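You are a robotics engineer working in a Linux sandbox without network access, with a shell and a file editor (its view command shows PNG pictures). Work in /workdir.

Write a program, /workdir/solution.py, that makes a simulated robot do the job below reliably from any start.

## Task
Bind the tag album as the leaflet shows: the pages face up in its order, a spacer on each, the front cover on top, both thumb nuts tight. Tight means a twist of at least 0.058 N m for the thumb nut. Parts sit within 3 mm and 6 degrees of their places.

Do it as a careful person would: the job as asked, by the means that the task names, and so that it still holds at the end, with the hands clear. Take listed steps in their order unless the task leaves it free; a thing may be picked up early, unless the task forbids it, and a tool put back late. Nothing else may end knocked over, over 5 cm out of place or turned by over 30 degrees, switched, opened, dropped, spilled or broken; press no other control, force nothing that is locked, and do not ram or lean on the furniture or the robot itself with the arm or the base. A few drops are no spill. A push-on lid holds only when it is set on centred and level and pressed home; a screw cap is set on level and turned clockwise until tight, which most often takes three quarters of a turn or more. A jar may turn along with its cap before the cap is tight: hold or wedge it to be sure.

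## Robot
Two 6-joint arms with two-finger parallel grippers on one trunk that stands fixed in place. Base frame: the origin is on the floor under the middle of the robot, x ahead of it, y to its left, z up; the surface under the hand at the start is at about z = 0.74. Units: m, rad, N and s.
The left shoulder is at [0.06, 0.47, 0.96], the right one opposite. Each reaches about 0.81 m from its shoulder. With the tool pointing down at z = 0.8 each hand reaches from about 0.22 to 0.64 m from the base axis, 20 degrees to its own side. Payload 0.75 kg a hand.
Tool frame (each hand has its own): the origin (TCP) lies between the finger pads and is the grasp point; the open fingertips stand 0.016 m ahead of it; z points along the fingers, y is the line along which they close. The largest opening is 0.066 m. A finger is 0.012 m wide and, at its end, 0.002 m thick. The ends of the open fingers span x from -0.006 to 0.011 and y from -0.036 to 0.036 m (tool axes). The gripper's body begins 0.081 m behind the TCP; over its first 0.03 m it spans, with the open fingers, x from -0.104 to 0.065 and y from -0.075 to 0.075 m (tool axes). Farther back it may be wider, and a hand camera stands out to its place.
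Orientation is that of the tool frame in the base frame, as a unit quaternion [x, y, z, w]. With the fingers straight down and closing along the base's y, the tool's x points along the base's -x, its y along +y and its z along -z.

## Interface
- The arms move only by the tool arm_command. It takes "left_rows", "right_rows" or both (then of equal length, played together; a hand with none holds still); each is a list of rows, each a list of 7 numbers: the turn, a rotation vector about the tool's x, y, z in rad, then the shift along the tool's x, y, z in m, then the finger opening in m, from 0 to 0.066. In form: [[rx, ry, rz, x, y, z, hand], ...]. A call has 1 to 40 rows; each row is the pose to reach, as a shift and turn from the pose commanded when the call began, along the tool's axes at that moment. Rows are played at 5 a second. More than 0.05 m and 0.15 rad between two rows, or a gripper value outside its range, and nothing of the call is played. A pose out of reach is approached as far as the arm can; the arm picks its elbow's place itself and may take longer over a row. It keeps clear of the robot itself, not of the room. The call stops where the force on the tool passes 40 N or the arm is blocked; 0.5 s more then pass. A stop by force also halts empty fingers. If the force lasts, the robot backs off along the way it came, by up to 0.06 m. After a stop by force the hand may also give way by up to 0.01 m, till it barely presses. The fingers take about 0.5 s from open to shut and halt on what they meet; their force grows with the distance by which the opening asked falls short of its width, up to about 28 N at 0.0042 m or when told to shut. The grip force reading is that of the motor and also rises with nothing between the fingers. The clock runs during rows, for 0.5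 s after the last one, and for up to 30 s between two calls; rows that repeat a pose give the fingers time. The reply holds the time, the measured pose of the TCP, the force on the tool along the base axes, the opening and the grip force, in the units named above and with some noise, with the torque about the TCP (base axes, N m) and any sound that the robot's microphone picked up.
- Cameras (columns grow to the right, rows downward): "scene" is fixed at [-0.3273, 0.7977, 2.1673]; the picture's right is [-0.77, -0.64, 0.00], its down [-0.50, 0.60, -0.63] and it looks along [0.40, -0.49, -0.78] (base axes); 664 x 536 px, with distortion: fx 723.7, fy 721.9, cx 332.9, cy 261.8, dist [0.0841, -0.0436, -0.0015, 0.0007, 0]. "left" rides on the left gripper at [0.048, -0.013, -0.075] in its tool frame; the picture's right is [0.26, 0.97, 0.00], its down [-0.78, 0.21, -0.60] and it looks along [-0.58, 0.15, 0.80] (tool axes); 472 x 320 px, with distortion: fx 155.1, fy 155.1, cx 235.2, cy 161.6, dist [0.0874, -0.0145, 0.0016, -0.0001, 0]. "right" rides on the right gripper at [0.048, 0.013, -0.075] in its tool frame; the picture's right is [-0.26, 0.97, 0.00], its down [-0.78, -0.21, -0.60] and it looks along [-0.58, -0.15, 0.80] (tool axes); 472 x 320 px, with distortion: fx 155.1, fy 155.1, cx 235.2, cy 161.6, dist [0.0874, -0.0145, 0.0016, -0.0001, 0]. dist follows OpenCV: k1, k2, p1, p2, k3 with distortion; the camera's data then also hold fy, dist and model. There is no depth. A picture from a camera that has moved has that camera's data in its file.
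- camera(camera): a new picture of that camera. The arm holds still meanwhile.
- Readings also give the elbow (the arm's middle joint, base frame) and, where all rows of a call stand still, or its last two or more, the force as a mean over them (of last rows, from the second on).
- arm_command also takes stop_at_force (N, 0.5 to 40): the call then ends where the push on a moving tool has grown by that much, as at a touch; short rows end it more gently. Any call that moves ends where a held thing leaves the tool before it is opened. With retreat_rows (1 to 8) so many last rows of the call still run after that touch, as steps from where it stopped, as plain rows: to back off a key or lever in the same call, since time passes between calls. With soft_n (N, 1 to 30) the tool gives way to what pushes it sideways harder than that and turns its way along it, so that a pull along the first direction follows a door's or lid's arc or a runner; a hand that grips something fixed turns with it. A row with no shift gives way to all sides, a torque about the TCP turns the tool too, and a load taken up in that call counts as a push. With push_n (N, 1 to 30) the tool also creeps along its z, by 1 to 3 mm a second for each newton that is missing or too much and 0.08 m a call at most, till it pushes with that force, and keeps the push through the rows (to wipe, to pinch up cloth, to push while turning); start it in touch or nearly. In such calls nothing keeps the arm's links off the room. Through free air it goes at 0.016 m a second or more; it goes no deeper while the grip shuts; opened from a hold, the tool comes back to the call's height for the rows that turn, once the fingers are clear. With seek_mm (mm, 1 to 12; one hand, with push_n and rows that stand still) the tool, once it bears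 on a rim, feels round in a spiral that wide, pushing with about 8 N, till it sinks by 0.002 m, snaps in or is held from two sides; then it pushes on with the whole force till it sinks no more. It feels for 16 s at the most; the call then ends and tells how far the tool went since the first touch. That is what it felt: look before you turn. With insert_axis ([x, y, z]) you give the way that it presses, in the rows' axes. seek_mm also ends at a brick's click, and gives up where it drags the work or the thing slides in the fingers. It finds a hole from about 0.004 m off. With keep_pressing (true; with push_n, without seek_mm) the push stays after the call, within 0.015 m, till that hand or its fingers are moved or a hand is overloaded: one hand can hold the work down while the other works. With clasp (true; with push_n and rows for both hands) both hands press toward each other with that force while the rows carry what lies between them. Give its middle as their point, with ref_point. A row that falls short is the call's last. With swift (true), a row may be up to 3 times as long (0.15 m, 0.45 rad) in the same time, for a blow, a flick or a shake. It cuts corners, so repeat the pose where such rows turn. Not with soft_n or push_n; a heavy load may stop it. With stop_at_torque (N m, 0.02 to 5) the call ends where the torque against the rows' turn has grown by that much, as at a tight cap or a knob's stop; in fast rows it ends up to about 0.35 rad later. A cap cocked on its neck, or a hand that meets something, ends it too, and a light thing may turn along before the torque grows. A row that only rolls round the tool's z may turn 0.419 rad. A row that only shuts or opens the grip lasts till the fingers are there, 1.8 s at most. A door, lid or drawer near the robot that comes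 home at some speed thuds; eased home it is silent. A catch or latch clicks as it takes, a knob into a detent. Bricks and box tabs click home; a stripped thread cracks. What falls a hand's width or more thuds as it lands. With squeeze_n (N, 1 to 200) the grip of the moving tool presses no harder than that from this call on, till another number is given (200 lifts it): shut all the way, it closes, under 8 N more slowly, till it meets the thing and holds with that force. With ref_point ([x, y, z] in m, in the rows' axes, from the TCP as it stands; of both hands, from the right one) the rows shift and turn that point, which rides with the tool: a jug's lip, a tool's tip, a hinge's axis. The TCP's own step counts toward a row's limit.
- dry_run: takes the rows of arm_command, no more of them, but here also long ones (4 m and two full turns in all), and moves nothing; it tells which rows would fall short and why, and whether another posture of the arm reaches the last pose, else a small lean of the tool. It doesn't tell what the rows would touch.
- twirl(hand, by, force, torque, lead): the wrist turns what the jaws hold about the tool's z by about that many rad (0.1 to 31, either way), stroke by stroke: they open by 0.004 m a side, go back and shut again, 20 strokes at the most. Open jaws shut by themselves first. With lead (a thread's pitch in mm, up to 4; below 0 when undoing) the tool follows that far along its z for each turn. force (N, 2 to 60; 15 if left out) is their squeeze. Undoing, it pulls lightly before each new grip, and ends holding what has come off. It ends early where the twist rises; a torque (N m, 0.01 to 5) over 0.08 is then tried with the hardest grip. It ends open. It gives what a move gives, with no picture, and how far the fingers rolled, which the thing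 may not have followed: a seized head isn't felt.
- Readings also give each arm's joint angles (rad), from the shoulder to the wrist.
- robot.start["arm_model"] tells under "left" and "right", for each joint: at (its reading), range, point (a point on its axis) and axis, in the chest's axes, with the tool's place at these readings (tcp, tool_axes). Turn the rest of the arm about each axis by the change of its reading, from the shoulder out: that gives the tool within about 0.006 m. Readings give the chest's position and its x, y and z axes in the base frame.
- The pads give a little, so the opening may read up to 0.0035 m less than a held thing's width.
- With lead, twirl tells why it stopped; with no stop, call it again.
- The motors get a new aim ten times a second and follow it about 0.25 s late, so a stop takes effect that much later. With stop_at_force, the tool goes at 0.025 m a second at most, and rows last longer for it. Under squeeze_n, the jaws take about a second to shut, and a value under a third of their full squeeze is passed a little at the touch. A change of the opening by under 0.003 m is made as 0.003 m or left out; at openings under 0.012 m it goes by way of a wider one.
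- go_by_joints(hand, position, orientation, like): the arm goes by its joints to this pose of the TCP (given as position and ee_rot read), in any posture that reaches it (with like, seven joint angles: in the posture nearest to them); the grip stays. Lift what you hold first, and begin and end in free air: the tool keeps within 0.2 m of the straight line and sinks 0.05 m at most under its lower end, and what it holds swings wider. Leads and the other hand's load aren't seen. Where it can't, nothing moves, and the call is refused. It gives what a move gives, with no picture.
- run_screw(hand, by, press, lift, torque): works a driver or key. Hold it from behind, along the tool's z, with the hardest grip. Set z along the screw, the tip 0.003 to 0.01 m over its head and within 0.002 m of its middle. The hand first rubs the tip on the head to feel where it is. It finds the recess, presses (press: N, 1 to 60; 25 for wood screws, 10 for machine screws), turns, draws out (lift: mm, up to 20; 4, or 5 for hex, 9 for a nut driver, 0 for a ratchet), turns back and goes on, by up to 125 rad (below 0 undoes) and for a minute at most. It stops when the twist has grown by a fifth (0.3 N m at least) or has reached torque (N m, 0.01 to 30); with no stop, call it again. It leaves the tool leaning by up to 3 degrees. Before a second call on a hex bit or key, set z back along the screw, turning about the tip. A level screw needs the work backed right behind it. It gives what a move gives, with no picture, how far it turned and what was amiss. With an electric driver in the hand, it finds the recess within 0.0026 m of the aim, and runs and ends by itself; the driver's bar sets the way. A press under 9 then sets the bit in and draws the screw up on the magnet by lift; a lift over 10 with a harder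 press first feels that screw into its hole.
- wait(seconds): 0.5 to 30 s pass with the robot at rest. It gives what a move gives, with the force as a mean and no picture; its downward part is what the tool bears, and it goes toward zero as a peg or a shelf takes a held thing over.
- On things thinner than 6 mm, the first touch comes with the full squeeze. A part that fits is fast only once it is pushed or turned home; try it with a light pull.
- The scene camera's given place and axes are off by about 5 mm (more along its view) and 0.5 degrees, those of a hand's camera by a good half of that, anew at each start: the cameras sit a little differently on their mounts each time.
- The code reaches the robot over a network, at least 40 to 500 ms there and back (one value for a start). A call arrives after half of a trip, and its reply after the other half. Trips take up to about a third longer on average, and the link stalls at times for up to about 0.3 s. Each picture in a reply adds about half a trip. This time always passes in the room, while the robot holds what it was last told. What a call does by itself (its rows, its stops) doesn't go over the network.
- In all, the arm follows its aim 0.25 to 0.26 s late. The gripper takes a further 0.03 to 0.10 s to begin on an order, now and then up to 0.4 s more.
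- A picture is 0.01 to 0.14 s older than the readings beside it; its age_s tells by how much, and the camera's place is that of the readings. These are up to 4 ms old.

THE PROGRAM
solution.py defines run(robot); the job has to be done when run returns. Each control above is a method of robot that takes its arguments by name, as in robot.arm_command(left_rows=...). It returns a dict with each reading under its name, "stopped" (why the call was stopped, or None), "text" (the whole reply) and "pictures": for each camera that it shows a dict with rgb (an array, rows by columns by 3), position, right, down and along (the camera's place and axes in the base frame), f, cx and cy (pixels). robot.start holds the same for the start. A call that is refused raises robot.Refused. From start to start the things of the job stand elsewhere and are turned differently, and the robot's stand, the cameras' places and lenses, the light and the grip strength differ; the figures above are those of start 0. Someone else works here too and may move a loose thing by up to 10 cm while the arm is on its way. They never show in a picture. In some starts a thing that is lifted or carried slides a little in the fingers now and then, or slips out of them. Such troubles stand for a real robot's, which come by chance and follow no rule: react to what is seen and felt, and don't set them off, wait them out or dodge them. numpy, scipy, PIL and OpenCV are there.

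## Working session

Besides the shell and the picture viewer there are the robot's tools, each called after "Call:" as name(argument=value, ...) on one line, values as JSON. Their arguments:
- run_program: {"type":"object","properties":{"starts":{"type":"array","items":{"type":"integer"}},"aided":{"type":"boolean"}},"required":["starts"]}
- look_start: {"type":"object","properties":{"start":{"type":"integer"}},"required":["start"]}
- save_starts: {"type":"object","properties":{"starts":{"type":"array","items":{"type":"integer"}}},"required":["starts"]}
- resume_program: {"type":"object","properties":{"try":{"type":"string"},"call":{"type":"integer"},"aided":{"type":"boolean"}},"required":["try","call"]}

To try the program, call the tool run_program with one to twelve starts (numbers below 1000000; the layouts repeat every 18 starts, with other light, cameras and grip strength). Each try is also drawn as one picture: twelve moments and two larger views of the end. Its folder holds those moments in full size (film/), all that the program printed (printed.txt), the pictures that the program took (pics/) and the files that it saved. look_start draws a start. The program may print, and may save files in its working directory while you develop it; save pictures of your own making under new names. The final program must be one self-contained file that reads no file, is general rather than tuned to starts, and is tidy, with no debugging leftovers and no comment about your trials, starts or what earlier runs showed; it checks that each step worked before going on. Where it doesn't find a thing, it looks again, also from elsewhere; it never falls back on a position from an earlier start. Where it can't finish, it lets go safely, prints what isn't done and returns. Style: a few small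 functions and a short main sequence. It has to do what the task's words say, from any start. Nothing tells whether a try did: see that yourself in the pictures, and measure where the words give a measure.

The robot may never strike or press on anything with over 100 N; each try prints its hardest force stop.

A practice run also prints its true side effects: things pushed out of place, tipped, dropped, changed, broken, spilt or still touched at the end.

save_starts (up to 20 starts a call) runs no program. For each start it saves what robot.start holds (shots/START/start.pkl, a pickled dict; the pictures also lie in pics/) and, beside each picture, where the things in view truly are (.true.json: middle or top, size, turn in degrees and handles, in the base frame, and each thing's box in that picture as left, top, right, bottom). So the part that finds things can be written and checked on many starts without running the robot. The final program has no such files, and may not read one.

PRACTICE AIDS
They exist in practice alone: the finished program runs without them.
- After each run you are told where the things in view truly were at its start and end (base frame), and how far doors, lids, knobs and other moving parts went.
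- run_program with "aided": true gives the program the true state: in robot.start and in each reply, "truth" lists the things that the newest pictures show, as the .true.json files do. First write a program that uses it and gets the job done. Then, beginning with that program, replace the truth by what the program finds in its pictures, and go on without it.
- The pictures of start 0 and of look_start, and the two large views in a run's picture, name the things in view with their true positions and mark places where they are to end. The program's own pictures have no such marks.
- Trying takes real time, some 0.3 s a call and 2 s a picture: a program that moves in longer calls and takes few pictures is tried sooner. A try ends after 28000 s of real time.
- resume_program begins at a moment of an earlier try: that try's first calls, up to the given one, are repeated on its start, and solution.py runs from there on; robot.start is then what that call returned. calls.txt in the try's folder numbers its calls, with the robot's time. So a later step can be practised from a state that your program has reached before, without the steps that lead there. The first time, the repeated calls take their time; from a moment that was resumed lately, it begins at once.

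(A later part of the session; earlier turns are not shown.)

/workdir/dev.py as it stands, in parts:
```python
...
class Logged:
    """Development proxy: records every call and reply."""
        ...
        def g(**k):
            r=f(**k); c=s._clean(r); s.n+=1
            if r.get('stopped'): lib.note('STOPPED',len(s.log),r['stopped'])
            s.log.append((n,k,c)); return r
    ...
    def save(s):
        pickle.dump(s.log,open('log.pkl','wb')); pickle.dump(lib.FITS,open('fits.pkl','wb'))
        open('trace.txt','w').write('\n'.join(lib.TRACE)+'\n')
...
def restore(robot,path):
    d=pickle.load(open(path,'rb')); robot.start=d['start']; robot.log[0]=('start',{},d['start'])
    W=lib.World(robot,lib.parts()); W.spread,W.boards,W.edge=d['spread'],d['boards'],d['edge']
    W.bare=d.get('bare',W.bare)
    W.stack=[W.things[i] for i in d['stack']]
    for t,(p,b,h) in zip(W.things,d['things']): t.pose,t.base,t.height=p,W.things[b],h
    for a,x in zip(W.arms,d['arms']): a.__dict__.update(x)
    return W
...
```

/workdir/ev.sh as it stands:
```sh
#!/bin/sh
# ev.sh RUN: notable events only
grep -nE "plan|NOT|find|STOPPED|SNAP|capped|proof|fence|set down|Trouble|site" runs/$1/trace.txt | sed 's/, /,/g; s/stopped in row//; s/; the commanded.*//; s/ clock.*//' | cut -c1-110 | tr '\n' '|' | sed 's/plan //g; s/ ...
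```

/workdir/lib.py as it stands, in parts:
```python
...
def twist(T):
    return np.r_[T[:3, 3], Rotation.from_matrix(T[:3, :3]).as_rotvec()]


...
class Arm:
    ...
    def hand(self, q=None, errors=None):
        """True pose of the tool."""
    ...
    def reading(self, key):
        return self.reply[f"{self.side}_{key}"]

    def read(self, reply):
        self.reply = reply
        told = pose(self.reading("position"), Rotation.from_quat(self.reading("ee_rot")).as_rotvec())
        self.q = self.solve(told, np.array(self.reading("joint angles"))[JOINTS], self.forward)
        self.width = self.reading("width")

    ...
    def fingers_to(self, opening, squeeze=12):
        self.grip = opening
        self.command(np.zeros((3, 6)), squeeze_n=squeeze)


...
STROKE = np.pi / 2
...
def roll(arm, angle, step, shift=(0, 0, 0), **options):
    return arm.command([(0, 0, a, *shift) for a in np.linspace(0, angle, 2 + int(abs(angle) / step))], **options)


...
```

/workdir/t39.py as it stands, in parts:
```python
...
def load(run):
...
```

Call:
run_program(starts=[0,1,2,5,6,8,9,10,12,13,15,16], aided=true)

```text
start 0: the program ran to its end; ended at 1892 s after 1041 calls; force stops 0; side effects: none; picture: runs/035_start0/film.png
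truly, at the start (base frame, m): back cover middle [0.538, 0.015, 0.767], turned -88.0 degrees; album page middle [0.561, 0.307, 0.76], turned -87.0 degrees; spine spacer middle [0.369, 0.165, 0.758], turned -87.0 degrees; album page middle [0.375, -0.33, 0.76], turned -90.0 degrees; spine spacer middle [0.469, 0.171, 0.758], turned -87.0 degrees; album page middle [0.362, 0.295, 0.76], turned -87.0 degrees; spine spacer middle [0.569, 0.177, 0.758], turned -87.0 degrees; album page middle [0.475, -0.33, 0.76], turned -90.0 degrees; spine spacer middle [0.375, -0.2, 0.758], turned -90.0 degrees; album page middle [0.462, 0.301, 0.76], turned -87.0 degrees; spine spacer middle [0.475, -0.2, 0.758], turned -90.0 degrees; front cover middle [0.575, -0.33, 0.757], turned -90.0 degrees; thumb nut middle [0.55, -0.205, 0.755], turned 90.0 degrees; thumb nut middle [0.602, -0.205, 0.755], turned 90.0 degrees; page board middle [0.464, 0.266, 0.748], turned -87.0 degrees; cover board middle [0.475, -0.295, 0.748], turned -90.0 degrees
truly, at the end (base frame, m): back cover middle [0.361, 0.034, 0.767], turned 70.0 degrees; album page middle [0.362, 0.034, 0.746], turned 69.0 degrees; album page middle [0.362, 0.034, 0.754], turned 69.0 degrees; album page middle [0.361, 0.033, 0.761], turned 70.0 degrees; album page middle [0.361, 0.033, 0.769], turned 70.0 degrees; album page middle [0.36, 0.034, 0.776], turned 70.0 degrees; front cover middle [0.363, 0.033, 0.781], turned 68.0 degrees; thumb nut middle [0.358, -0.026, 0.79], turned 87.0 degrees; thumb nut middle [0.326, -0.014, 0.79], turned -80.0 degrees; cover board middle [0.475, -0.295, 0.748], turned -90.0 degrees; page board middle [0.464, 0.266, 0.748], turned -87.0 degrees; tea towel middle [0.676, 0.517, 0.761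], its own corners [[0.557, 0.588, 0.747], [0.557, 0.432, 0.759], [0.793, 0.446, 0.747], [0.793, 0.587, 0.747]], 32% lying open; linen tray middle [0.675, 0.515, 0.76], turned -90.0 degrees
DONE
cpu 53

start 1: the program ran to its end; ended at 2144 s after 1094 calls; force stops 0; side effects: none; picture: runs/035_start1/film.png
truly, at the start (base frame, m): back cover middle [0.42, 0.038, 0.767], turned -112.0 degrees; album page middle [0.514, 0.354, 0.76], turned -73.0 degrees; spine spacer middle [0.36, 0.172, 0.758], turned -73.0 degrees; album page middle [0.335, -0.282, 0.76], turned -88.0 degrees; spine spacer middle [0.456, 0.201, 0.758], turned -73.0 degrees; album page middle [0.322, 0.297, 0.76], turned -73.0 degrees; spine spacer middle [0.551, 0.23, 0.758], turned -73.0 degrees; album page middle [0.435, -0.279, 0.76], turned -88.0 degrees; spine spacer middle [0.331, -0.152, 0.758], turned -88.0 degrees; album page middle [0.418, 0.326, 0.76], turned -73.0 degrees; spine spacer middle [0.431, -0.149, 0.758], turned -88.0 degrees; front cover middle [0.535, -0.276, 0.757], turned -88.0 degrees; thumb nut middle [0.499, -0.145, 0.755], turned -128.0 degrees; thumb nut middle [0.545, -0.132, 0.755], turned -131.0 degrees; page board middle [0.428, 0.292, 0.748], turned -73.0 degrees; cover board middle [0.434, -0.244, 0.748], turned -88.0 degrees
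truly, at the end (base frame, m): front cover middle [0.294, 0.046, 0.781], turned 71.0 degrees; thumb nut middle [0.26, -0.002, 0.79], turned 172.0 degrees; thumb nut middle [0.292, -0.014, 0.79], turned -178.0 degrees; page board middle [0.428, 0.292, 0.748], turned -73.0 degrees; cover board middle [0.434, -0.244, 0.748], turned -88.0 degrees; tea towel middle [0.626, 0.567, 0.761], its own corners [[0.507, 0.638, 0.747], [0.507, 0.482, 0.759], [0.743, 0.496, 0.747], [0.743, 0.637, 0.747]], 32% lying open; linen tray middle [0.625, 0.565, 0.76], turned -90.0 degrees
DONE
cpu 69

start 2: the program ran to its end; ended at 1756 s after 977 calls; force stops 0; side effects: none; picture: runs/035_start2/film.png
truly, at the start (base frame, m): back cover middle [0.443, 0.029, 0.767], turned -83.0 degrees; album page middle [0.545, 0.314, 0.76], turned -103.0 degrees; spine spacer middle [0.32, 0.233, 0.758], turned -103.0 degrees; album page middle [0.325, -0.28, 0.76], turned -90.0 degrees; spine spacer middle [0.418, 0.21, 0.758], turned -103.0 degrees; album page middle [0.35, 0.36, 0.76], turned -103.0 degrees; spine spacer middle [0.515, 0.188, 0.758], turned -103.0 degrees; album page middle [0.425, -0.28, 0.76], turned -90.0 degrees; spine spacer middle [0.325, -0.15, 0.758], turned -90.0 degrees; album page middle [0.447, 0.337, 0.76], turned -103.0 degrees; spine spacer middle [0.425, -0.15, 0.758], turned -90.0 degrees; front cover middle [0.525, -0.28, 0.757], turned -90.0 degrees; thumb nut middle [0.517, -0.141, 0.755], turned -164.0 degrees; thumb nut middle [0.552, -0.155, 0.755], turned 90.0 degrees; page board middle [0.439, 0.303, 0.748], turned -103.0 degrees; cover board middle [0.425, -0.245, 0.748], turned -90.0 degrees
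truly, at the end (base frame, m): back cover middle [0.316, 0.038, 0.767], turned 74.0 degrees; album page middle [0.316, 0.039, 0.746], turned 75.0 degrees; album page middle [0.315, 0.038, 0.754], turned 75.0 degrees; album page middle [0.316, 0.038, 0.761], turned 75.0 degrees; album page middle [0.315, 0.038, 0.769], turned 74.0 degrees; album page middle [0.315, 0.038, 0.776], turned 75.0 degrees; front cover middle [0.315, 0.039, 0.781], turned 75.0 degrees; thumb nut middle [0.317, -0.021, 0.79], turned -128.0 degrees; thumb nut middle [0.285, -0.012, 0.79], turned 58.0 degrees; page board middle [0.439, 0.303, 0.748], turned -103.0 degrees; cover board middle [0.425, -0.245, 0.748], turned -90.0 degrees; tea towel middle [0.625, 0.567, 0.761], its own corners [[0.507, 0.638, 0.747], [0.507, 0.482, 0.759], [0.743, 0.496, 0.747], [0.742, 0.637, 0.747]], 32% lying open; linen tray middle [0.625, 0.565, 0.76], turned -90.0 degrees
DONE
cpu 48

start 5: the program ran to its end; ended at 2800 s after 1634 calls; force stops 0; side effects: none; picture: runs/035_start5/film.png
truly, at the start (base frame, m): back cover middle [0.51, -0.022, 0.767], turned 19.0 degrees; album page middle [0.61, 0.304, 0.76], turned -91.0 degrees; spine spacer middle [0.407, 0.178, 0.758], turned -91.0 degrees; album page middle [0.375, -0.33, 0.76], turned -90.0 degrees; spine spacer middle [0.507, 0.176, 0.758], turned -91.0 degrees; album page middle [0.41, 0.308, 0.76], turned -91.0 degrees; spine spacer middle [0.607, 0.174, 0.758], turned -91.0 degrees; album page middle [0.475, -0.33, 0.76], turned -90.0 degrees; spine spacer middle [0.375, -0.2, 0.758], turned -90.0 degrees; album page middle [0.51, 0.306, 0.76], turned -91.0 degrees; spine spacer middle [0.475, -0.2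, 0.758], turned -90.0 degrees; front cover middle [0.575, -0.33, 0.757], turned -90.0 degrees; thumb nut middle [0.55, -0.205, 0.755], turned 90.0 degrees; thumb nut middle [0.602, -0.205, 0.755], turned 90.0 degrees; cover board middle [0.475, -0.295, 0.748], turned -90.0 degrees; page board middle [0.509, 0.271, 0.748], turned -91.0 degrees
truly, at the end (base frame, m): back cover middle [0.367, 0.071, 0.767], turned 63.0 degrees; album page middle [0.367, 0.071, 0.746], turned 63.0 degrees; spine spacer middle [0.34, 0.02, 0.755], turned -115.0 degrees; album page middle [0.366, 0.071, 0.754], turned 65.0 degrees; spine spacer middle [0.34, 0.02, 0.763], turned -115.0 degrees; album page middle [0.365, 0.071, 0.761], turned 65.0 degrees; album page middle [0.365, 0.072, 0.769], turned 65.0 degrees; album page middle [0.366, 0.071, 0.776], turned 64.0 degrees; spine spacer middle [0.341, 0.02, 0.748], turned 65.0 degrees; front cover middle [0.364, 0.072, 0.781], turned 65.0 degrees; thumb nut middle [0.356, 0.012, 0.79], turned 52.0 degrees; cover board middle [0.479, -0.289, 0.748], turned -90.0 degrees; page board middle [0.51, 0.272, 0.748], turned -91.0 degrees; tea towel middle [0.676, 0.517, 0.761], its own corners [[0.557, 0.588, 0.747], [0.557, 0.432, 0.759], [0.793, 0.446, 0.747], [0.793, 0.587, 0.747]], 32% lying open; linen tray middle [0.675, 0.515, 0.76], turned -90.0 degrees
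^^^^^^
  File "/workdir/lib.py", line 1064, in put_on
    raise Trouble(f"the {thing.name} does not go on")
lib.Trouble: the thumb nut does not go on

cpu 94

start 6: the program ran to its end; ended at 2268 s after 1158 calls; force stops 0; side effects: none; picture: runs/035_start6/film.png
truly, at the start (base frame, m): back cover middle [0.512, -0.055, 0.767], turned -58.0 degrees; album page middle [0.6, 0.259, 0.76], turned -86.0 degrees; spine spacer middle [0.409, 0.116, 0.758], turned -86.0 degrees; album page middle [0.375, -0.377, 0.76], turned -89.0 degrees; spine spacer middle [0.509, 0.123, 0.758], turned -86.0 degrees; album page middle [0.4, 0.245, 0.76], turned -86.0 degrees; spine spacer middle [0.608, 0.129, 0.758], turned -86.0 degrees; album page middle [0.475, -0.376, 0.76], turned -89.0 degrees; spine spacer middle [0.373, -0.247, 0.758], turned -89.0 degrees; album page middle [0.5, 0.252, 0.76], turned -86.0 degrees; spine spacer middle [0.473, -0.246, 0.758], turned -89.0 degrees; front cover middle [0.575, -0.375, 0.757], turned -89.0 degrees; thumb nut middle [0.548, -0.251, 0.755], turned 91.0 degrees; thumb nut middle [0.607, -0.27, 0.755], turned -147.0 degrees; cover board middle [0.474, -0.341, 0.748], turned -89.0 degrees; page board middle [0.502, 0.217, 0.748], turned -86.0 degrees
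truly, at the end (base frame, m): back cover middle [0.359, -0.028, 0.767], turned -93.0 degrees; album page middle [0.361, -0.028, 0.746], turned -91.0 degrees; spine spacer middle [0.361, 0.029, 0.748], turned -92.0 degrees; album page middle [0.36, -0.028, 0.754], turned -92.0 degrees; spine spacer middle [0.362, 0.029, 0.763], turned -92.0 degrees; album page middle [0.359, -0.027, 0.761], turned -92.0 degrees; spine spacer middle [0.362, 0.03, 0.777], turned 87.0 degrees; album page middle [0.361, -0.028, 0.769], turned -92.0 degrees; spine spacer middle [0.362, 0.029, 0.77], turned 88.0 degrees; album page middle [0.36, -0.027, 0.776], turned -93.0 degrees; spine spacer middle [0.361, 0.029, 0.755], turned 88.0 degrees; front cover middle [0.359, -0.027, 0.781], turned -93.0 degrees; thumb nut middle [0.379, 0.028, 0.79], turned 106.0 degrees; thumb nut middle [0.345, 0.03, 0.79], turned 6.0 degrees; cover board middle [0.474, -0.341, 0.748], turned -89.0 degrees; page board middle [0.502, 0.217, 0.748], turned -86.0 degrees
DONE
cpu 110

start 8: the program ran to its end; ended at 1716 s after 1009 calls; force stops 0; side effects: none; picture: runs/035_start8/film.png
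truly, at the start (base frame, m): back cover middle [0.519, -0.009, 0.767], turned -76.0 degrees; album page middle [0.577, 0.288, 0.76], turned -88.0 degrees; spine spacer middle [0.382, 0.151, 0.758], turned -88.0 degrees; album page middle [0.375, -0.33, 0.76], turned -90.0 degrees; spine spacer middle [0.482, 0.154, 0.758], turned -88.0 degrees; album page middle [0.378, 0.281, 0.76], turned -88.0 degrees; spine spacer middle [0.582, 0.158, 0.758], turned -88.0 degrees; album page middle [0.475, -0.33, 0.76], turned -90.0 degrees; spine spacer middle [0.375, -0.2, 0.758], turned -90.0 degrees; album page middle [0.478, 0.284, 0.76], turned -88.0 degrees; spine spacer middle [0.475, -0.2, 0.758], turned -90.0 degrees; front cover middle [0.575, -0.33, 0.757], turned -90.0 degrees; thumb nut middle [0.55, -0.205, 0.755], turned 90.0 degrees; thumb nut middle [0.602, -0.205, 0.755], turned 90.0 degrees; cover board middle [0.475, -0.295, 0.748], turned -90.0 degrees; page board middle [0.479, 0.249, 0.748], turned -88.0 degrees
truly, at the end (base frame, m): back cover middle [0.369, 0.026, 0.767], turned 80.0 degrees; album page middle [0.369, 0.025, 0.746], turned 80.0 degrees; spine spacer middle [0.36, -0.03, 0.748], turned -100.0 degrees; album page middle [0.368, 0.025, 0.754], turned 80.0 degrees; album page middle [0.368, 0.026, 0.761], turned 81.0 degrees; album page middle [0.369, 0.026, 0.769], turned 80.0 degrees; album page middle [0.369, 0.026, 0.776], turned 80.0 degrees; spine spacer middle [0.359, -0.031, 0.755], turned 81.0 degrees; front cover middle [0.368, 0.026, 0.782], turned 80.0 degrees; thumb nut middle [0.376, -0.034, 0.79], turned 171.0 degrees; thumb nut middle [0.342, -0.027, 0.79], turned 140.0 degrees; cover board middle [0.475, -0.295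, 0.748], turned -90.0 degrees; page board middle [0.479, 0.251, 0.748], turned -89.0 degrees; linen tray middle [0.675, 0.515, 0.76], turned -90.0 degrees
DONE
cpu 58

start 9: the program ran to its end; ended at 1732 s after 973 calls; force stops 0; side effects: none; picture: runs/035_start9/film.png
truly, at the start (base frame, m): back cover middle [0.423, -0.061, 0.767], turned -99.0 degrees; album page middle [0.507, 0.239, 0.76], turned -91.0 degrees; spine spacer middle [0.304, 0.113, 0.758], turned -91.0 degrees; album page middle [0.3, -0.385, 0.76], turned -87.0 degrees; spine spacer middle [0.404, 0.111, 0.758], turned -91.0 degrees; album page middle [0.307, 0.243, 0.76], turned -91.0 degrees; spine spacer middle [0.504, 0.109, 0.758], turned -91.0 degrees; album page middle [0.4, -0.38, 0.76], turned -87.0 degrees; spine spacer middle [0.293, -0.256, 0.758], turned -87.0 degrees; album page middle [0.407, 0.241, 0.76], turned -91.0 degrees; spine spacer middle [0.393, -0.25, 0.758], turned -87.0 degrees; front cover middle [0.499, -0.375, 0.757], turned -87.0 degrees; thumb nut middle [0.468, -0.251, 0.755], turned 93.0 degrees; thumb nut middle [0.52, -0.249, 0.755], turned 93.0 degrees; cover board middle [0.398, -0.345, 0.748], turned -87.0 degrees; leaflet middle [0.712, -0.142, 0.873], turned -82.0 degrees
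truly, at the end (base frame, m): back cover middle [0.292, -0.001, 0.767], turned 80.0 degrees; album page middle [0.292, -0.001, 0.746], turned 80.0 degrees; album page middle [0.292, -0.001, 0.754], turned 81.0 degrees; album page middle [0.292, -0.001, 0.761], turned 81.0 degrees; album page middle [0.292, -0.002, 0.769], turned 80.0 degrees; album page middle [0.293, -0.001, 0.776], turned 79.0 degrees; front cover middle [0.292, -0.001, 0.782], turned 80.0 degrees; thumb nut middle [0.266, -0.054, 0.79], turned 73.0 degrees; thumb nut middle [0.299, -0.06, 0.79], turned 162.0 degrees; cover board middle [0.398, -0.345, 0.748], turned -87.0 degrees; page board middle [0.408, 0.211, 0.748], turned -92.0 degrees; tea towel middle [0.576, 0.467, 0.761], its own corners [[0.457, 0.538, 0.747], [0.457, 0.382, 0.759], [0.693, 0.396, 0.747], [0.693, 0.537, 0.747]], 32% lying open; linen tray middle [0.575, 0.465, 0.76], turned -90.0 degrees; leaflet middle [0.745, -0.134, 0.873], turned -80.0 degrees
DONE
cpu 52

start 10: the program ran to its end; ended at 1783 s after 1014 calls; force stops 0; side effects: none; picture: runs/035_start10/film.png
truly, at the start (base frame, m): back cover middle [0.507, 0.055, 0.767], turned -123.0 degrees; album page middle [0.592, 0.336, 0.76], turned -88.0 degrees; spine spacer middle [0.397, 0.199, 0.758], turned -88.0 degrees; album page middle [0.375, -0.28, 0.76], turned -90.0 degrees; spine spacer middle [0.496, 0.203, 0.758], turned -88.0 degrees; album page middle [0.392, 0.329, 0.76], turned -88.0 degrees; spine spacer middle [0.596, 0.206, 0.758], turned -88.0 degrees; album page middle [0.475, -0.28, 0.76], turned -90.0 degrees; spine spacer middle [0.375, -0.15, 0.758], turned -90.0 degrees; album page middle [0.492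, 0.332, 0.76], turned -88.0 degrees; spine spacer middle [0.475, -0.15, 0.758], turned -90.0 degrees; front cover middle [0.575, -0.28, 0.757], turned -90.0 degrees; thumb nut middle [0.566, -0.143, 0.755], turned 25.0 degrees; thumb nut middle [0.618, -0.148, 0.755], turned -80.0 degrees; page board middle [0.493, 0.297, 0.748], turned -88.0 degrees; cover board middle [0.475, -0.245, 0.748], turned -90.0 degrees
truly, at the end (base frame, m): album page middle [0.367, 0.045, 0.761], turned 75.0 degrees; album page middle [0.367, 0.045, 0.776], turned 75.0 degrees; front cover middle [0.369, 0.046, 0.782], turned 73.0 degrees; thumb nut middle [0.369, -0.015, 0.79], turned 33.0 degrees; thumb nut middle [0.337, -0.005, 0.79], turned -37.0 degrees; page board middle [0.494, 0.297, 0.748], turned -88.0 degrees; cover board middle [0.475, -0.245, 0.748], turned -90.0 degrees; tea towel middle [0.676, 0.567, 0.761], its own corners [[0.557, 0.638, 0.747], [0.557, 0.482, 0.759], [0.793, 0.496, 0.747], [0.793, 0.637, 0.747]], 32% lying open; linen tray middle [0.675, 0.565, 0.76], turned -90.0 degrees
DONE
cpu 56

start 12: the program ran to its end; ended at 2763 s after 1265 calls; force stops 0; side effects: none; picture: runs/035_start12/film.png
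truly, at the start (base frame, m): back cover middle [0.403, 0.025, 0.767], turned -22.0 degrees; album page middle [0.541, 0.34, 0.76], turned -95.0 degrees; spine spacer middle [0.331, 0.228, 0.758], turned -95.0 degrees; album page middle [0.344, -0.274, 0.76], turned -94.0 degrees; spine spacer middle [0.431, 0.219, 0.758], turned -95.0 degrees; album page middle [0.342, 0.357, 0.76], turned -95.0 degrees; spine spacer middle [0.53, 0.211, 0.758], turned -95.0 degrees; album page middle [0.443, -0.28, 0.76], turned -94.0 degrees; spine spacer middle [0.352, -0.144, 0.758], turned -94.0 degrees; album page middle [0.442, 0.349, 0.76], turned -95.0 degrees; spine spacer middle [0.451, -0.15, 0.758], turned -94.0 degrees; front cover middle [0.543, -0.286, 0.757], turned -94.0 degrees; thumb nut middle [0.526, -0.16, 0.755], turned 86.0 degrees; thumb nut middle [0.593, -0.144, 0.755], turned -90.0 degrees; page board middle [0.439, 0.314, 0.748], turned -95.0 degrees; cover board middle [0.445, -0.245, 0.748], turned -94.0 degrees
truly, at the end (base frame, m): album page middle [0.366, 0.061, 0.746], turned 80.0 degrees; album page middle [0.366, 0.06, 0.761], turned 80.0 degrees; album page middle [0.364, 0.061, 0.769], turned 81.0 degrees; album page middle [0.364, 0.061, 0.776], turned 82.0 degrees; front cover middle [0.367, 0.061, 0.782], turned 79.0 degrees; thumb nut middle [0.373, 0.001, 0.79], turned 44.0 degrees; thumb nut middle [0.339, 0.008, 0.79], turned 46.0 degrees; page board middle [0.439, 0.314, 0.748], turned -95.0 degrees; cover board middle [0.445, -0.245, 0.748], turned -94.0 degrees; tea towel middle [0.626, 0.567, 0.761], its own corners [[0.507, 0.638, 0.747], [0.507, 0.482, 0.759], [0.743, 0.496, 0.747], [0.743, 0.637, 0.747]], 32% lying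 open; linen tray middle [0.625, 0.565, 0.76], turned -90.0 degrees
DONE
cpu 65

start 13: the program ran to its end; ended at 1738 s after 858 calls; force stops 0; side effects: none; picture: runs/035_start13/film.png
truly, at the start (base frame, m): back cover middle [0.488, -0.025, 0.767], turned 173.0 degrees; album page middle [0.526, 0.291, 0.76], turned -91.0 degrees; spine spacer middle [0.323, 0.166, 0.758], turned -91.0 degrees; album page middle [0.325, -0.33, 0.76], turned -90.0 degrees; spine spacer middle [0.423, 0.163, 0.758], turned -91.0 degrees; album page middle [0.326, 0.296, 0.76], turned -91.0 degrees; spine spacer middle [0.523, 0.161, 0.758], turned -91.0 degrees; album page middle [0.425, -0.33, 0.76], turned -90.0 degrees; spine spacer middle [0.325, -0.2, 0.758], turned -90.0 degrees; album page middle [0.426, 0.293, 0.76], turned -91.0 degrees; spine spacer middle [0.425, -0.2, 0.758], turned -90.0 degrees; front cover middle [0.525, -0.33, 0.757], turned -90.0 degrees; thumb nut middle [0.516, -0.191, 0.755], turned 89.0 degrees; thumb nut middle [0.552, -0.205, 0.755], turned 90.0 degrees; cover board middle [0.425, -0.295, 0.748], turned -90.0 degrees; page board middle [0.425, 0.258, 0.748], turned -91.0 degrees
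truly, at the end (base frame, m): back cover middle [0.264, 0.058, 0.767], turned 67.0 degrees; album page middle [0.263, 0.057, 0.746], turned 67.0 degrees; album page middle [0.264, 0.058, 0.754], turned 67.0 degrees; album page middle [0.263, 0.059, 0.761], turned 67.0 degrees; album page middle [0.262, 0.058, 0.769], turned 67.0 degrees; album page middle [0.262, 0.059, 0.776], turned 68.0 degrees; front cover middle [0.263, 0.058, 0.782], turned 67.0 degrees; thumb nut middle [0.516, -0.191, 0.755], turned 89.0 degrees; thumb nut middle [0.257, -0.001, 0.79], turned 54.0 degrees; cover board middle [0.425, -0.295, 0.748], turned -90.0 degrees; page board middle [0.426, 0.26, 0.748], turned -92.0 degrees; tea towel middle [0.626, 0.517, 0.761], its own corners [[0.507, 0.588, 0.747], [0.507, 0.432, 0.759], [0.743, 0.446, 0.747], [0.743, 0.587, 0.747]], 32% lying open; linen tray middle [0.625, 0.515, 0.76], turned -90.0 degrees
 "/workdir/lib.py", line 713, in find
    raise Trouble(f"the {thing.name} is nowhere to be seen")
lib.Trouble: the front cover is nowhere to be seen

cpu 55

start 15: the program ran to its end; ended at 1931 s after 1017 calls; force stops 0; side effects: none; picture: runs/035_start15/film.png
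truly, at the start (base frame, m): back cover middle [0.533, -0.037, 0.767], turned 54.0 degrees; album page middle [0.598, 0.273, 0.76], turned -99.0 degrees; spine spacer middle [0.38, 0.175, 0.758], turned -99.0 degrees; album page middle [0.375, -0.33, 0.76], turned -90.0 degrees; spine spacer middle [0.479, 0.16, 0.758], turned -99.0 degrees; album page middle [0.4, 0.303, 0.76], turned -99.0 degrees; spine spacer middle [0.578, 0.144, 0.758], turned -99.0 degrees; album page middle [0.475, -0.33, 0.76], turned -90.0 degrees; spine spacer middle [0.375, -0.2, 0.758], turned -90.0 degrees; album page middle [0.499, 0.288, 0.76], turned -99.0 degrees; spine spacer middle [0.475, -0.2, 0.758], turned -90.0 degrees; front cover middle [0.575, -0.33, 0.757], turned -90.0 degrees; thumb nut middle [0.55, -0.205, 0.755], turned 90.0 degrees; thumb nut middle [0.602, -0.205, 0.755], turned 90.0 degrees; cover board middle [0.475, -0.295, 0.748], turned -90.0 degrees; page board middle [0.493, 0.254, 0.748], turned -99.0 degrees
truly, at the end (base frame, m): back cover middle [0.375, 0.04, 0.767], turned 76.0 degrees; album page middle [0.375, 0.039, 0.746], turned 76.0 degrees; spine spacer middle [0.361, -0.015, 0.748], turned -105.0 degrees; album page middle [0.377, 0.04, 0.754], turned 75.0 degrees; album page middle [0.374, 0.041, 0.761], turned 77.0 degrees; album page middle [0.375, 0.04, 0.769], turned 76.0 degrees; album page middle [0.375, 0.04, 0.776], turned 76.0 degrees; front cover middle [0.374, 0.041, 0.781], turned 76.0 degrees; thumb nut middle [0.378, -0.019, 0.79], turned 88.0 degrees; thumb nut middle [0.345, -0.011, 0.79], turned -1.0 degrees; cover board middle [0.475, -0.295, 0.748], turned -90.0 degrees; page board middle [0.493, 0.254, 0.748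], turned -99.0 degrees; tea towel middle [0.676, 0.517, 0.761], its own corners [[0.557, 0.588, 0.747], [0.557, 0.432, 0.759], [0.793, 0.446, 0.747], [0.793, 0.587, 0.747]], 32% lying open; linen tray middle [0.675, 0.515, 0.76], turned -90.0 degrees
le "/workdir/lib.py", line 713, in find
    raise Trouble(f"the {thing.name} is nowhere to be seen")
lib.Trouble: the thumb nut is nowhere to be seen

cpu 56

start 16: the program ran to its end; ended at 1097 s after 606 calls; force stops 0; side effects: none; picture: runs/035_start16/film.png
truly, at the start (base frame, m): back cover middle [0.504, 0.061, 0.767], turned 65.0 degrees; album page middle [0.573, 0.338, 0.76], turned -87.0 degrees; spine spacer middle [0.381, 0.197, 0.758], turned -87.0 degrees; album page middle [0.388, -0.274, 0.76], turned -93.0 degrees; spine spacer middle [0.481, 0.202, 0.758], turned -87.0 degrees; album page middle [0.374, 0.326, 0.76], turned -87.0 degrees; spine spacer middle [0.581, 0.208, 0.758], turned -87.0 degrees; album page middle [0.488, -0.279, 0.76], turned -93.0 degrees; spine spacer middle [0.395, -0.144, 0.758], turned -93.0 degrees; album page middle [0.474, 0.332, 0.76], turned -87.0 degrees; spine spacer middle [0.495, -0.149, 0.758], turned -93.0 degrees; front cover middle [0.588, -0.284, 0.757], turned -93.0 degrees; thumb nut middle [0.559, -0.147, 0.755], turned -122.0 degrees; thumb nut middle [0.602, -0.167, 0.755], turned -33.0 degrees; cover board middle [0.49, -0.244, 0.748], turned -93.0 degrees; page board middle [0.476, 0.297, 0.748], turned -87.0 degrees
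truly, at the end (base frame, m): back cover middle [0.358, 0.026, 0.767], turned 83.0 degrees; album page middle [0.359, 0.025, 0.747], turned 83.0 degrees; spine spacer middle [0.351, -0.03, 0.748], turned -97.0 degrees; album page middle [0.359, 0.026, 0.754], turned 83.0 degrees; album page middle [0.36, 0.025, 0.761], turned 82.0 degrees; album page middle [0.357, 0.025, 0.768], turned 83.0 degrees; spine spacer middle [0.351, -0.03, 0.77], turned 83.0 degrees; album page middle [0.475, 0.329, 0.76], turned -88.0 degrees; spine spacer middle [0.495, -0.149, 0.758], turned -93.0 degrees; front cover middle [0.588, -0.284, 0.757], turned -93.0 degrees; thumb nut middle [0.559, -0.147, 0.755], turned -122.0 degrees; thumb nut middle [0.602, -0.167, 0.755], turned -33.0 degrees; page board middle [0.476, 0.297, 0.748], turned -87.0 degrees; cover board middle [0.49, -0.244, 0.748], turned -93.0 degrees; tea towel middle [0.675, 0.567, 0.761], its own corners [[0.557, 0.638, 0.747], [0.557, 0.482, 0.759], [0.793, 0.496, 0.747], [0.792, 0.637, 0.747]], 32% lying open; linen tray middle [0.675, 0.565, 0.76], turned -90.0 degrees
ght)
  File "/workdir/lib.py", line 1064, in put_on
    raise Trouble(f"the {thing.name} does not go on")
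lib.Trouble: the purple page does not go on

cpu 48
```

```bash
cd /workdir; for k in 16 15 13 5; do echo "== $k"; ./ev.sh 035_start$k | sed 's/SNAP \([0-9a-z]*\) log/S\1@/g; s/[0-9]*:\([a-z]* [a-z]*\) \(left\|right\) 0.06 \[0.0,0.[0-9]*,0.0\]|//g; s/[0-9]*:spacer \(left\|right\) 0.06 \[0.0,0.[0-9]*,0.0\]|//g' | cut -c1-2600; done; python3 - <<'E'
import pickle
L=pickle.load(open('/workdir/runs/035_start9/log.pkl','rb')); last=None
for i,(n,k,r) in enumerate(L):
    for t in r.get('truth') or []:
        if t['name']=='leaflet' and t['centre']!=last: last=t['centre']; print(i,t['centre'],t['size'],t['yaw'],t['tilt'])
E
```

```text
== 16
1:Ssurvey@ 32|2:site [0.35,-0.02,0.74,0.0,0.0,1.5]|3:back cover left 0.01 [-0.2,-0.05,-2.61]|30:set down back cover True|33:Slaid@ 60|75:S0@ 99|123:S1@ 144|175:S2@ 193|224:S3@ 238|269:S4@ 282|314:S5@ 323|363:S6@ 368|416:S7@ 416|435:NOT THREADED purple page|445:set down purple page True|446:find blue page True 0.61|462:NOT THREADED purple page|472:set down purple page True|473:find blue page True 0.62|489:NOT THREADED purple page|499:set down purple page True|500:find blue page True 0.61|517:NOT THREADED purple page|527:set down purple page True|528:find blue page True 0.6|545:NOT THREADED purple page|555:set down purple page True|556:find blue page True 0.6|564:    raise Trouble(f"the {thing.name} does not go on")|565:lib.Trouble: the purple page does not go on|
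== 15
1:Ssurvey@ 32|2:site [0.36,-0.02,0.74,0.0,0.0,1.5]|3:back cover right 0.04 [0.0,0.0,3.14]|34:set down back cover True|37:Slaid@ 64|82:S0@ 108|155:S1@ 172|157:yellow page right 0.06 [0.0,-0.15,0.0]|199:S2@ 214|247:S3@ 260|291:S4@ 303|336:S5@ 344|379:S6@ 385|424:S7@ 425|470:S8@ 469|472:spacer left 0.02 [-0.12,-0.12,-1.57] [0.46,0.08,0.74,0.0,0.0,-0.15]|491:set down spacer True|492:spacer left 0.06 [-0.24,0.0,3.13]|535:S9@ 535|576:S10@ 573|578:thumb nut right 0.02 [0.0,0.0,0.0]|623:fence [0.07,0.17,-0.85,2.53]|672:STOPPED 741  12 (right hand): the torque grew by the amount asked|673:proof [0.2,-0.16,0.08] 16.4|674:proof [-0.07,0.05,0.07] 16.4|675:proof [0.17,-0.18,0.06] 16.4|676:proof [0.08,-0.17,0.04] 16.4|679:STOPPED 750  4 (right hand): the torque grew by the amount asked|680:proof [0.1,-0.15,0.04] 16.4|681:proof [-0.22,0.11,0.02] 16.8|682:proof [0.02,-0.16,0.05] 16.8|683:proof [0.17,-0.14,0.17] 16.8|687:capped 0.68|688:S12@ 762|690:thumb nut right 0.02 [0.0,-0.15,0.0] [0.42,-0.1,0.75,0.0,0.0,0.0]|713:set down thumb nut True|714:thumb nut right 0.02 [0.0,0.0,0.0]|755:fence [0.67,-0.08,-0.81,2.34]|804:STOPPED 965  4 (right hand): the torque grew by the amount asked|805:proof [0.2,-0.09,0.13] 16.8|806:proof [-0.19,0.14,0.03] 16.8|807:proof [-0.19,0.16,0.02] 17.1|808:proof [0.14,-0.14,0.13] 17.1|810:STOPPED 973  4 (right hand): the torque grew by the amount asked|811:proof [0.12,-0.05,0.16] 16.4|814:capped 0.29|815:find thumb nut False 0.07|816:find thumb nut False 0.13|817:find thumb nut False 0.2|818:find thumb nut False 0.06|819:find thumb nut False 0.08|820:find thumb nut False 0.19|821:find thumb nut False 0.12|822:find thumb nut False 0.04|823:find thumb nut False 0.01|824:find thumb nut False 0.05|825:find thumb nut False 0.02|826:find thumb nut False 0.09|827:find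 thumb nut False 0.02|828:find thumb nut False 0.07|840:    find(world,thing)|842:  File "/workdir/lib.py",line 713,in find|843:    raise Trouble(f"the {thing.name} is nowhere to be seen")|844:lib.Trouble: the thumb nut is nowhere to be seen|
== 13
1:Ssurvey@ 32|2:site [0.3,-0.02,0.74,0.0,0.0,1.5]|3:back cover right 0.01 [-0.39,-0.1,-2.59]|27:set down back cover True|30:Slaid@ 57|81:S0@ 107|125:S1@ 148|196:S2@ 212|242:S3@ 256|286:S4@ 299|334:S5@ 343|378:S6@ 385|426:S7@ 430|472:S8@ 473|517:S9@ 515|564:S10@ 558|566:thumb nut right 0.02 [0.0,0.0,0.0]|612:fence [0.0,0.7,-1.8,4.3]|664:STOPPED 733  7 (right hand): the torque grew by the amount asked|665:proof [-0.19,0.11,0.06] 17.1|666:proof [-0.15,0.08,0.0] 17.1|667:proof [0.04,0.08,0.04] 17.1|668:proof [0.0,0.06,0.08] 17.1|670:STOPPED 741  13 (right hand): the held thing left the tool|671:proof [-0.21,0.12,-0.02] 0.0|672:proof [-0.13,0.11,-0.04] 0.0|673:proof [0.02,0.06,-0.04] 0.0|674:proof [-0.02,0.05,-0.02] 0.0|678:find front cover True 0.76|681:capped 0.86|691:fence [1.1,-1.4,3.3,3.9]|709:STOPPED 791  8 (right hand): the torque grew by the amount asked|710:proof [-0.09,0.08,0.09] 17.1|711:proof [-0.07,0.05,0.07] 17.1|712:proof [0.01,0.01,0.1] 17.1|713:proof [-0.06,0.01,0.04] 17.1|716:STOPPED 800  10 (right hand): the held thing left the tool|717:proof [0.09,-0.13,0.03] 0.0|718:proof [-0.11,0.11,-0.02] 0.0|719:proof [-0.05,-0.02,0.01] 0.0|720:proof [0.05,-0.02,0.04] 0.0|724:find front cover False 0.19|725:find front cover False 0.34|726:find front cover False 0.17|727:find front cover False 0.18|728:find front cover False 0.14|729:find front cover False 0.17|730:find front cover False 0.03|731:find front cover False 0.03|732:find front cover False 0.12|733:find front cover False 0.24|734:find front cover False 0.01|735:find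 front cover False 0.07|736:find front cover False 0.27|737:find front cover False 0.11|743:    if not capped(world,y):|745:  File "/workdir/lib.py",line 1171,in capped|746:    find(world,world.album)|748:  File "/workdir/lib.py",line 713,in find|749:    raise Trouble(f"the {thing.name} is nowhere to be seen")|750:lib.Trouble: the front cover is nowhere to be seen|
== 5
1:Ssurvey@ 32|2:site [0.36,-0.02,0.74,0.0,0.0,1.5]|3:back cover right 0.04 [0.0,0.0,3.14]|30:set down back cover True|33:Slaid@ 61|95:S0@ 120|149:S1@ 171|192:S2@ 212|241:S3@ 257|284:S4@ 299|331:S5@ 342|377:S6@ 384|453:S7@ 449|503:S8@ 495|505:spacer left 0.02 [-0.24,-0.24,-1.56] [0.45,0.1,0.74,0.0,0.0,-0.01]|516:find spacer True 0.62|565:S9@ 555|567:front cover right 0.06 [0.0,-0.15,0.0]|615:S10@ 600|617:thumb nut right 0.02 [0.0,-0.15,0.0] [0.42,-0.1,0.75,0.0,0.0,0.0]|638:set down thumb nut True|639:thumb nut right 0.02 [0.0,0.0,0.0]|683:fence [-1.4,0.4,-1.6,-6.4]|735:STOPPED 800  4 (right hand): the torque grew by the amount asked|736:proof [-0.21,0.12,0.07] 16.9|737:proof [-0.09,0.08,0.02] 16.9|738:proof [0.14,-0.15,0.06] 16.9|739:proof [-0.16,0.11,0.01] 16.9|741:STOPPED 808  7 (right hand): the torque grew by the amount asked|742:proof [0.13,-0.12,0.07] 16.7|743:proof [-0.12,0.06,0.11] 16.7|744:proof [-0.11,0.08,0.06] 16.9|745:proof [-0.05,0.06,0.04] 16.9|747:STOPPED 816  13 (right hand): the held thing left the tool|748:proof [0.15,-0.15,0.05] 0.0|749:proof [-0.12,0.18,0.0] 0.0|750:proof [0.12,-0.16,0.01] 0.0|751:proof [-0.09,0.08,0.01] 0.0|756:find front cover False 0.11|757:find front cover True 0.72|760:capped 0.38|774:fence [1.54,-1.82,-0.46,1.0]|794:STOPPED 875  4 (right hand): the torque grew by the amount asked|795:proof [0.07,-0.15,0.07] 17.2|796:proof [0.08,-0.12,0.03] 17.2|797:proof [0.05,-0.02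,0.08] 17.2|798:proof [-0.14,0.09,0.03] 16.9|801:STOPPED 884  4 (right hand): the torque grew by the amount asked|802:proof [-0.15,0.1,0.07] 16.9|803:proof [-0.08,0.1,0.14] 17.2|807:capped 0.25|808:find thumb nut False 0.03|809:find thumb nut False 0.04|810:find thumb nut False 0.08|811:find thumb nut False 0.08|812:find thumb nut False 0.13|813:find thumb nut False 0.1|814:find thumb nut False 0.11|815:find thumb nut True 0.37|816:thumb nut right 0.02 [0.0,0.0,0.0]|982:NOT THREADED thumb nut|992:set down thumb nut True|993:find front cover False 0.24|994:find front cover True 0.71|995:thumb nut right 0.02 [0.0,0.0,0.0]|1162:NOT THREADED thumb nut|1173:set down thumb nut True|1174:find front cover False 0.24|1175:find front cover True 0.7|1176:thumb nut right 0.02 [0.0,0.0,0.0]|1302:NOT THREADED thumb nut|1311:set down thumb nut True|1312:find front cover False 0.24|1313:find front cover True 0.72|1314:thumb nut right 0.02 [0.0,0.0,0.0]|1448:NOT THREADED thumb nut|1457:set down thumb nut True|1458:find front cover False 0.24|1459:find front cover True 0.73|1460:thumb nut right 0.02 [0.0,0.0,0.0]|1589:NOT THREADED thumb nut|1600:set down thumb nut True
0 [0.712, -0.142, 0.873] [0.42, 0.193, 0.265] -82.0 0
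761 [0.713, -0.142, 0.873] [0.42, 0.193, 0.265] -82.0 0
763 [0.726, -0.139, 0.873] [0.42, 0.193, 0.265] -81.0 0
772 [0.729, -0.138, 0.873] [0.42, 0.193, 0.265] -81.0 0
774 [0.734, -0.136, 0.873] [0.42, 0.193, 0.265] -81.0 0
775 [0.736, -0.136, 0.873] [0.42, 0.193, 0.265] -81.0 0
776 [0.738, -0.136, 0.873] [0.42, 0.193, 0.265] -81.0 0
777 [0.74, -0.135, 0.873] [0.42, 0.193, 0.265] -81.0 0
779 [0.741, -0.135, 0.873] [0.42, 0.193, 0.265] -81.0 0
780 [0.743, -0.135, 0.873] [0.42, 0.193, 0.265] -80.0 0
782 [0.744, -0.134, 0.873] [0.42, 0.193, 0.265] -80.0 0
784 [0.745, -0.134, 0.873] [0.42, 0.193, 0.265] -80.0 0
```

```bash
cd /workdir && cat > t43.py <<'E'
import pickle,sys,numpy as np
for run in sys.argv[1:]:
    L=pickle.load(open(f'runs/{run}/log.pkl','rb')); out=''; on=False
    S=[i for i,(n,k,r) in enumerate(L) if k.get('stop_at_torque')]
    for i in S:
        n,k,r=L[i]; s='left' if 'left_rows' in k else 'right'; h='left' if s=='right' else 'right'
        if not r['stopped']: continue
        q0=L[i-1][2][s+'_joint angles'][6]; o='%d g%.0f %s'%(i,L[i-1][2][s+'_grasp_force'],'LEFT ' if 'left the' in r['stopped'] else '')
        j=i
        while L[j][0]!='camera' and L[j][1].get(s+'_rows') and L[j][1][s+'_rows'][0][6]==0:
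            a=L[j][2]; o+='%.2f:%.2f '%(a[s+'_joint angles'][6]-q0,a[s+'_ft_torque'][2]); j+=1
        c=min(c for c in range(j,len(L)) if L[c][0]=='camera')
        p=max(c for c in range(i) if L[c][0]=='camera')
        y=lambda c:[t['yaw'] for t in L[c][2].get('truth') or [] if t['name']=='front cover']
        print(run[4:],o,y(p),y(c) if c-j<3 else '')
E
python3 t43.py 035_start0 035_start1 035_start2 035_start5 035_start6 035_start8 035_start9 035_start10 035_start12 035_start13 035_start15; grep -h PROBE runs/035_start13/trace.txt | cut -c10-200 | sed "s/, /,/g" | head -14
```

```text
start0 773 g19 1.03:-0.04 1.11:0.07 1.20:0.09 1.29:0.08 1.38:0.08  [80.0] [75.0]
start0 782 g18 0.04:-0.02 0.11:0.12 0.20:0.13 0.29:0.06 0.38:0.10  [75.0] 
start0 790 g19 0.02:-0.13 0.10:0.08 0.19:0.10 0.28:0.10 0.37:0.09  [75.0] 
start0 798 g19 0.22:-0.02 0.29:0.14  [75.0] [74.0]
start0 1001 g19 1.05:-0.14 1.12:0.09 1.21:0.03 1.30:0.06 1.39:0.04  [72.0] [68.0]
start0 1010 g19 0.29:-0.05 0.36:0.06 0.45:0.09 0.54:0.10 0.63:0.10  [68.0] 
start0 1027 g19 0.05:-0.07 0.11:0.15  [67.0] [67.0]
start1 862 g19 0.15:-0.07 0.22:0.03 0.31:0.12 0.39:0.06 0.48:0.01  [82.0] 
start1 870 g20 0.42:-0.06 0.49:0.10 0.58:0.11 0.68:0.08 0.77:0.07  [82.0] 
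start1 878 g19 0.06:-0.08 0.13:0.07 0.22:0.11 0.31:0.11 0.40:0.13  [82.0] [80.0]
start1 887 g18 0.07:-0.08 0.14:0.04 0.22:0.12 0.31:0.16  [80.0] [79.0]
start1 1070 g18 0.17:-0.05 0.24:0.07 0.33:-0.02 0.42:-0.01 0.51:0.03  [73.0] 
start1 1078 g19 0.99:-0.03 1.06:0.01 1.15:0.04 1.23:0.16  [73.0] [71.0]
start2 737 g18 0.90:-0.06 0.96:0.15  [80.0] [78.0]
start2 963 g19 0.84:-0.04 0.91:0.16  [73.0] [74.0]
start5 800 g19 0.29:-0.05 0.37:0.07 0.47:0.02 0.55:0.06 0.64:0.01  [85.0] 
start5 808 g19 0.51:-0.04 0.58:0.07 0.67:0.11 0.76:0.06 0.86:0.04  [85.0] 
start5 816 g17 LEFT 1.55:0.01 1.64:0.05 1.72:0.00 1.81:0.01 1.91:0.01  [85.0] [75.0]
start5 875 g18 0.12:-0.02 0.18:0.07 0.28:0.03 0.37:0.08 0.46:0.03  [71.0] [66.0]
start5 884 g19 0.05:-0.02 0.12:0.07 0.21:0.14  [66.0] [65.0]
start6 797 g22 -0.63:-0.07 -0.71:0.04 -0.80:0.10 -0.89:0.06 -0.98:0.07  [-86.0] [-87.0]
start6 806 g22 -0.44:-0.06 -0.52:0.06 -0.61:0.05 -0.70:0.05 -0.78:0.05  [-87.0] 
start6 814 g23 -0.03:-0.03 -0.10:0.02 -0.19:0.05 -0.28:0.05 -0.37:0.07  [-87.0] 
start6 827 g22 -0.05:-0.03 -0.12:0.11 -0.21:0.08 -0.30:0.06 -0.39:0.07  [-89.0] 
start6 835 g22 -0.04:-0.05 -0.11:0.04 -0.20:0.10 -0.29:0.12 -0.38:0.12  [-89.0] 
start6 843 g22 -0.07:-0.03 -0.14:0.10 -0.23:0.06 -0.32:0.08 -0.41:0.09  [-89.0] [-88.0]
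start6 852 g22 -0.04:-0.02 -0.12:0.09 -0.21:-0.01 -0.30:0.07 -0.39:0.11  [-88.0] 
start6 860 g22 LEFT -0.39:0.02 -0.47:0.01 -0.57:0.04 -0.65:0.07 -0.74:0.04  [-88.0] 
start6 914 g22 -0.15:-0.04 -0.22:0.08 -0.30:0.15  [-91.0] [-91.0]
start6 1127 g22 -1.39:-0.06 -1.46:0.07 -1.55:0.13 -1.64:0.07 -1.73:0.11  [-88.0] [-92.0]
start6 1136 g22 -0.06:-0.07 -0.13:0.07 -0.22:0.10 -0.31:0.08 -0.40:0.10  [-92.0] 
start6 1144 g22 -0.34:0.00 -0.41:0.18  [-92.0] [-93.0]
start8 777 g18 0.42:-0.09 0.49:0.15  [84.0] [84.0]
start8 986 g18 0.86:-0.10 0.92:0.11 1.01:0.11 1.11:0.06 1.19:0.11  [81.0] [79.0]
start8 995 g19 0.26:-0.08 0.33:0.15  [79.0] [80.0]
start9 744 g18 0.58:-0.01 0.67:0.09 0.76:0.12 0.85:0.10 0.93:0.20  [90.0] [86.0]
start9 958 g18 0.65:-0.03 0.71:0.08 0.80:0.15  [81.0] [80.0]
start10 757 g18 0.37:-0.11 0.44:0.13 0.53:0.13 0.61:0.06 0.71:0.12  [84.0] [81.0]
start10 766 g18 0.04:-0.09 0.11:0.05 0.19:0.06 0.29:0.03 0.38:0.07  [81.0] 
start10 774 g18 0.52:-0.10 0.59:0.10 0.68:0.12 0.77:0.11 0.86:0.15  [81.0] [79.0]
start10 998 g19 0.84:-0.06 0.91:0.10 1.00:0.13 1.08:0.18  [75.0] [73.0]
start12 815 g17 0.30:-0.04 0.37:0.13 0.47:0.05 0.55:0.09 0.65:0.06  [75.0] 
start12 823 g20 0.33:-0.05 0.41:0.05 0.50:0.10 0.60:0.03 0.68:0.03  [75.0] 
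start12 868 g20 0.39:-0.09 0.45:0.05 0.54:0.08 0.64:0.01 0.65:0.03  [82.0] [89.0]
start12 915 g19 0.58:-0.07 0.66:0.09 0.74:0.11 0.84:0.12 0.93:0.02  [89.0] [84.0]
start12 924 g15 LEFT 0.91:-0.01 0.99:0.01 1.08:0.05 1.17:0.06 1.26:0.05  [84.0] 
start12 972 g17 0.19:-0.06 0.26:0.09 0.36:0.09 0.45:0.02 0.54:0.12  [93.0] [87.0]
start12 981 g20 0.28:-0.04 0.34:0.13 0.44:0.06 0.52:0.16  [87.0] [85.0]
start12 1249 g16 1.01:-0.04 1.08:0.09 1.17:0.06 1.26:0.14  [79.0] [78.0]
start13 733 g18 0.61:-0.05 0.69:0.06 0.78:0.00 0.88:0.04 0.96:0.08  [83.0] 
start13 741 g18 LEFT 1.57:0.01 1.65:-0.02 1.74:-0.04 1.83:-0.04 1.92:-0.02  [83.0] 
start13 791 g16 0.78:-0.02 0.86:0.09 0.95:0.07 1.04:0.10 1.13:0.04  [69.0] [60.0]
start13 800 g18 LEFT 1.10:0.04 1.19:0.03 1.28:-0.02 1.38:0.01 1.47:0.04  [60.0] 
start15 741 g18 1.29:-0.07 1.36:0.08 1.45:0.07 1.54:0.06 1.63:0.04  [83.0] [82.0]
start15 750 g18 0.06:-0.03 0.14:0.04 0.23:0.02 0.31:0.05 0.41:0.17  [82.0] [82.0]
start15 965 g19 0.06:-0.05 0.13:0.13 0.22:0.03 0.31:0.02 0.39:0.13  [77.0] 
start15 973 g19 0.23:-0.03 0.30:0.16  [77.0] [76.0]
[('bac',[0.3,0.036,0.767],88.0),('fro',[0.299,0.035,0.78],89.0),('thu',[0.315,-0.022,0.794],70.0)]
[('bac',[0.299,0.039,0.767],88.0),('fro',[0.298,0.039,0.78],89.0),('thu',[0.313,-0.019,0.794],156.0)]
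[('bac',[0.299,0.039,0.767],88.0),('fro',[0.298,0.038,0.78],88.0),('thu',[0.313,-0.019,0.793],-114.0)]
[('bac',[0.3,0.038,0.767],89.0),('fro',[0.299,0.037,0.78],90.0),('thu',[0.315,-0.019,0.793],-23.0)]
[('bac',[0.298,0.038,0.767],88.0),('fro',[0.298,0.038,0.781],88.0),('thu',[0.313,-0.019,0.792],66.0)]
[('bac',[0.3,0.039,0.767],88.0),('fro',[0.299,0.039,0.781],89.0),('thu',[0.315,-0.019,0.791],157.0)]
[('bac',[0.3,0.038,0.767],88.0),('fro',[0.299,0.038,0.781],89.0),('thu',[0.315,-0.019,0.791],-112.0)]
[('bac',[0.3,0.039,0.767],88.0),('fro',[0.299,0.039,0.781],88.0),('thu',[0.315,-0.019,0.79],-22.0)]
[('bac',[0.301,0.043,0.767],83.0),('fro',[0.3,0.043,0.782],83.0),('thu',[0.311,-0.016,0.79],98.0)]
[('bac',[0.288,0.049,0.767],69.0),('fro',[0.287,0.05,0.782],69.0),('thu',[0.283,-0.01,0.79],62.0)]
[('bac',[0.289,0.053,0.767],60.0),('fro',[0.288,0.053,0.782],60.0),('thu',[0.275,-0.005,0.79],50.0)]
[('bac',[0.264,0.058,0.767],67.0),('fro',[0.263,0.058,0.782],67.0),('thu',[0.257,-0.001,0.79],54.0)]
```

```bash
cd /workdir && sed -n '728,735p' runs/035_start13/calls.txt | cut -c1-150; cat > solution.py <<'E'
import sys
sys.path.insert(0,'/workdir')
from dev import *
from lib import *
def run(robot):
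    now=robot.start; robot=Logged(robot); W=restore(robot,'/workdir/runs/035_start13/snap_10.pkl')
    for a in W.arms: a.read(now)
    arm=W.arms[1]; arm.grip=0.027; q0=arm.q[5]; start=arm.hand()
    def tru(tag):
        T=robot.camera(camera='right')['truth']; g=lambda n:[t for t in T if n in t['name'] and abs(t['centre'][1])<0.13][0]
        print(tag,'q %.2f'%(arm.q[5]-q0),'Tz',arm.reading('ft_torque')[2],'w',arm.width,'g',arm.reading('grasp_force'),'nut',g('nut')['centre'],g('nut')['yaw'],'alb',g('back')['yaw'],'rel',g('nut')['yaw']-g('back')['yaw'])
    tru('start')
    arm.fingers_to(0,20); s=roll(arm,STROKE,0.14,stop_at_torque=0.07); tru('0.07 '+str(s)[:18])
    for t in (0.07,0.1,0.13,0.16,0.2,0.25,0.3):
        arm.fingers_to(0.027); back=twist(inv(arm.hand())@start); roll(arm,back[5]+0.5,0.4,0.4*back[:3])
        arm.fingers_to(0,200); s=roll(arm,0.45,0.09,stop_at_torque=t); tru('%.2f '%t+str(s)[:18])
    robot.save()
E
```

```text
728 1441.3 s arm_command
729 1443.1 s arm_command
730 1443.4 s camera
731 1445.5 s arm_command
732 1447.4 s arm_command
733 1450.5 s arm_command
734 1452.0 s arm_command
735 1453.5 s arm_command
```

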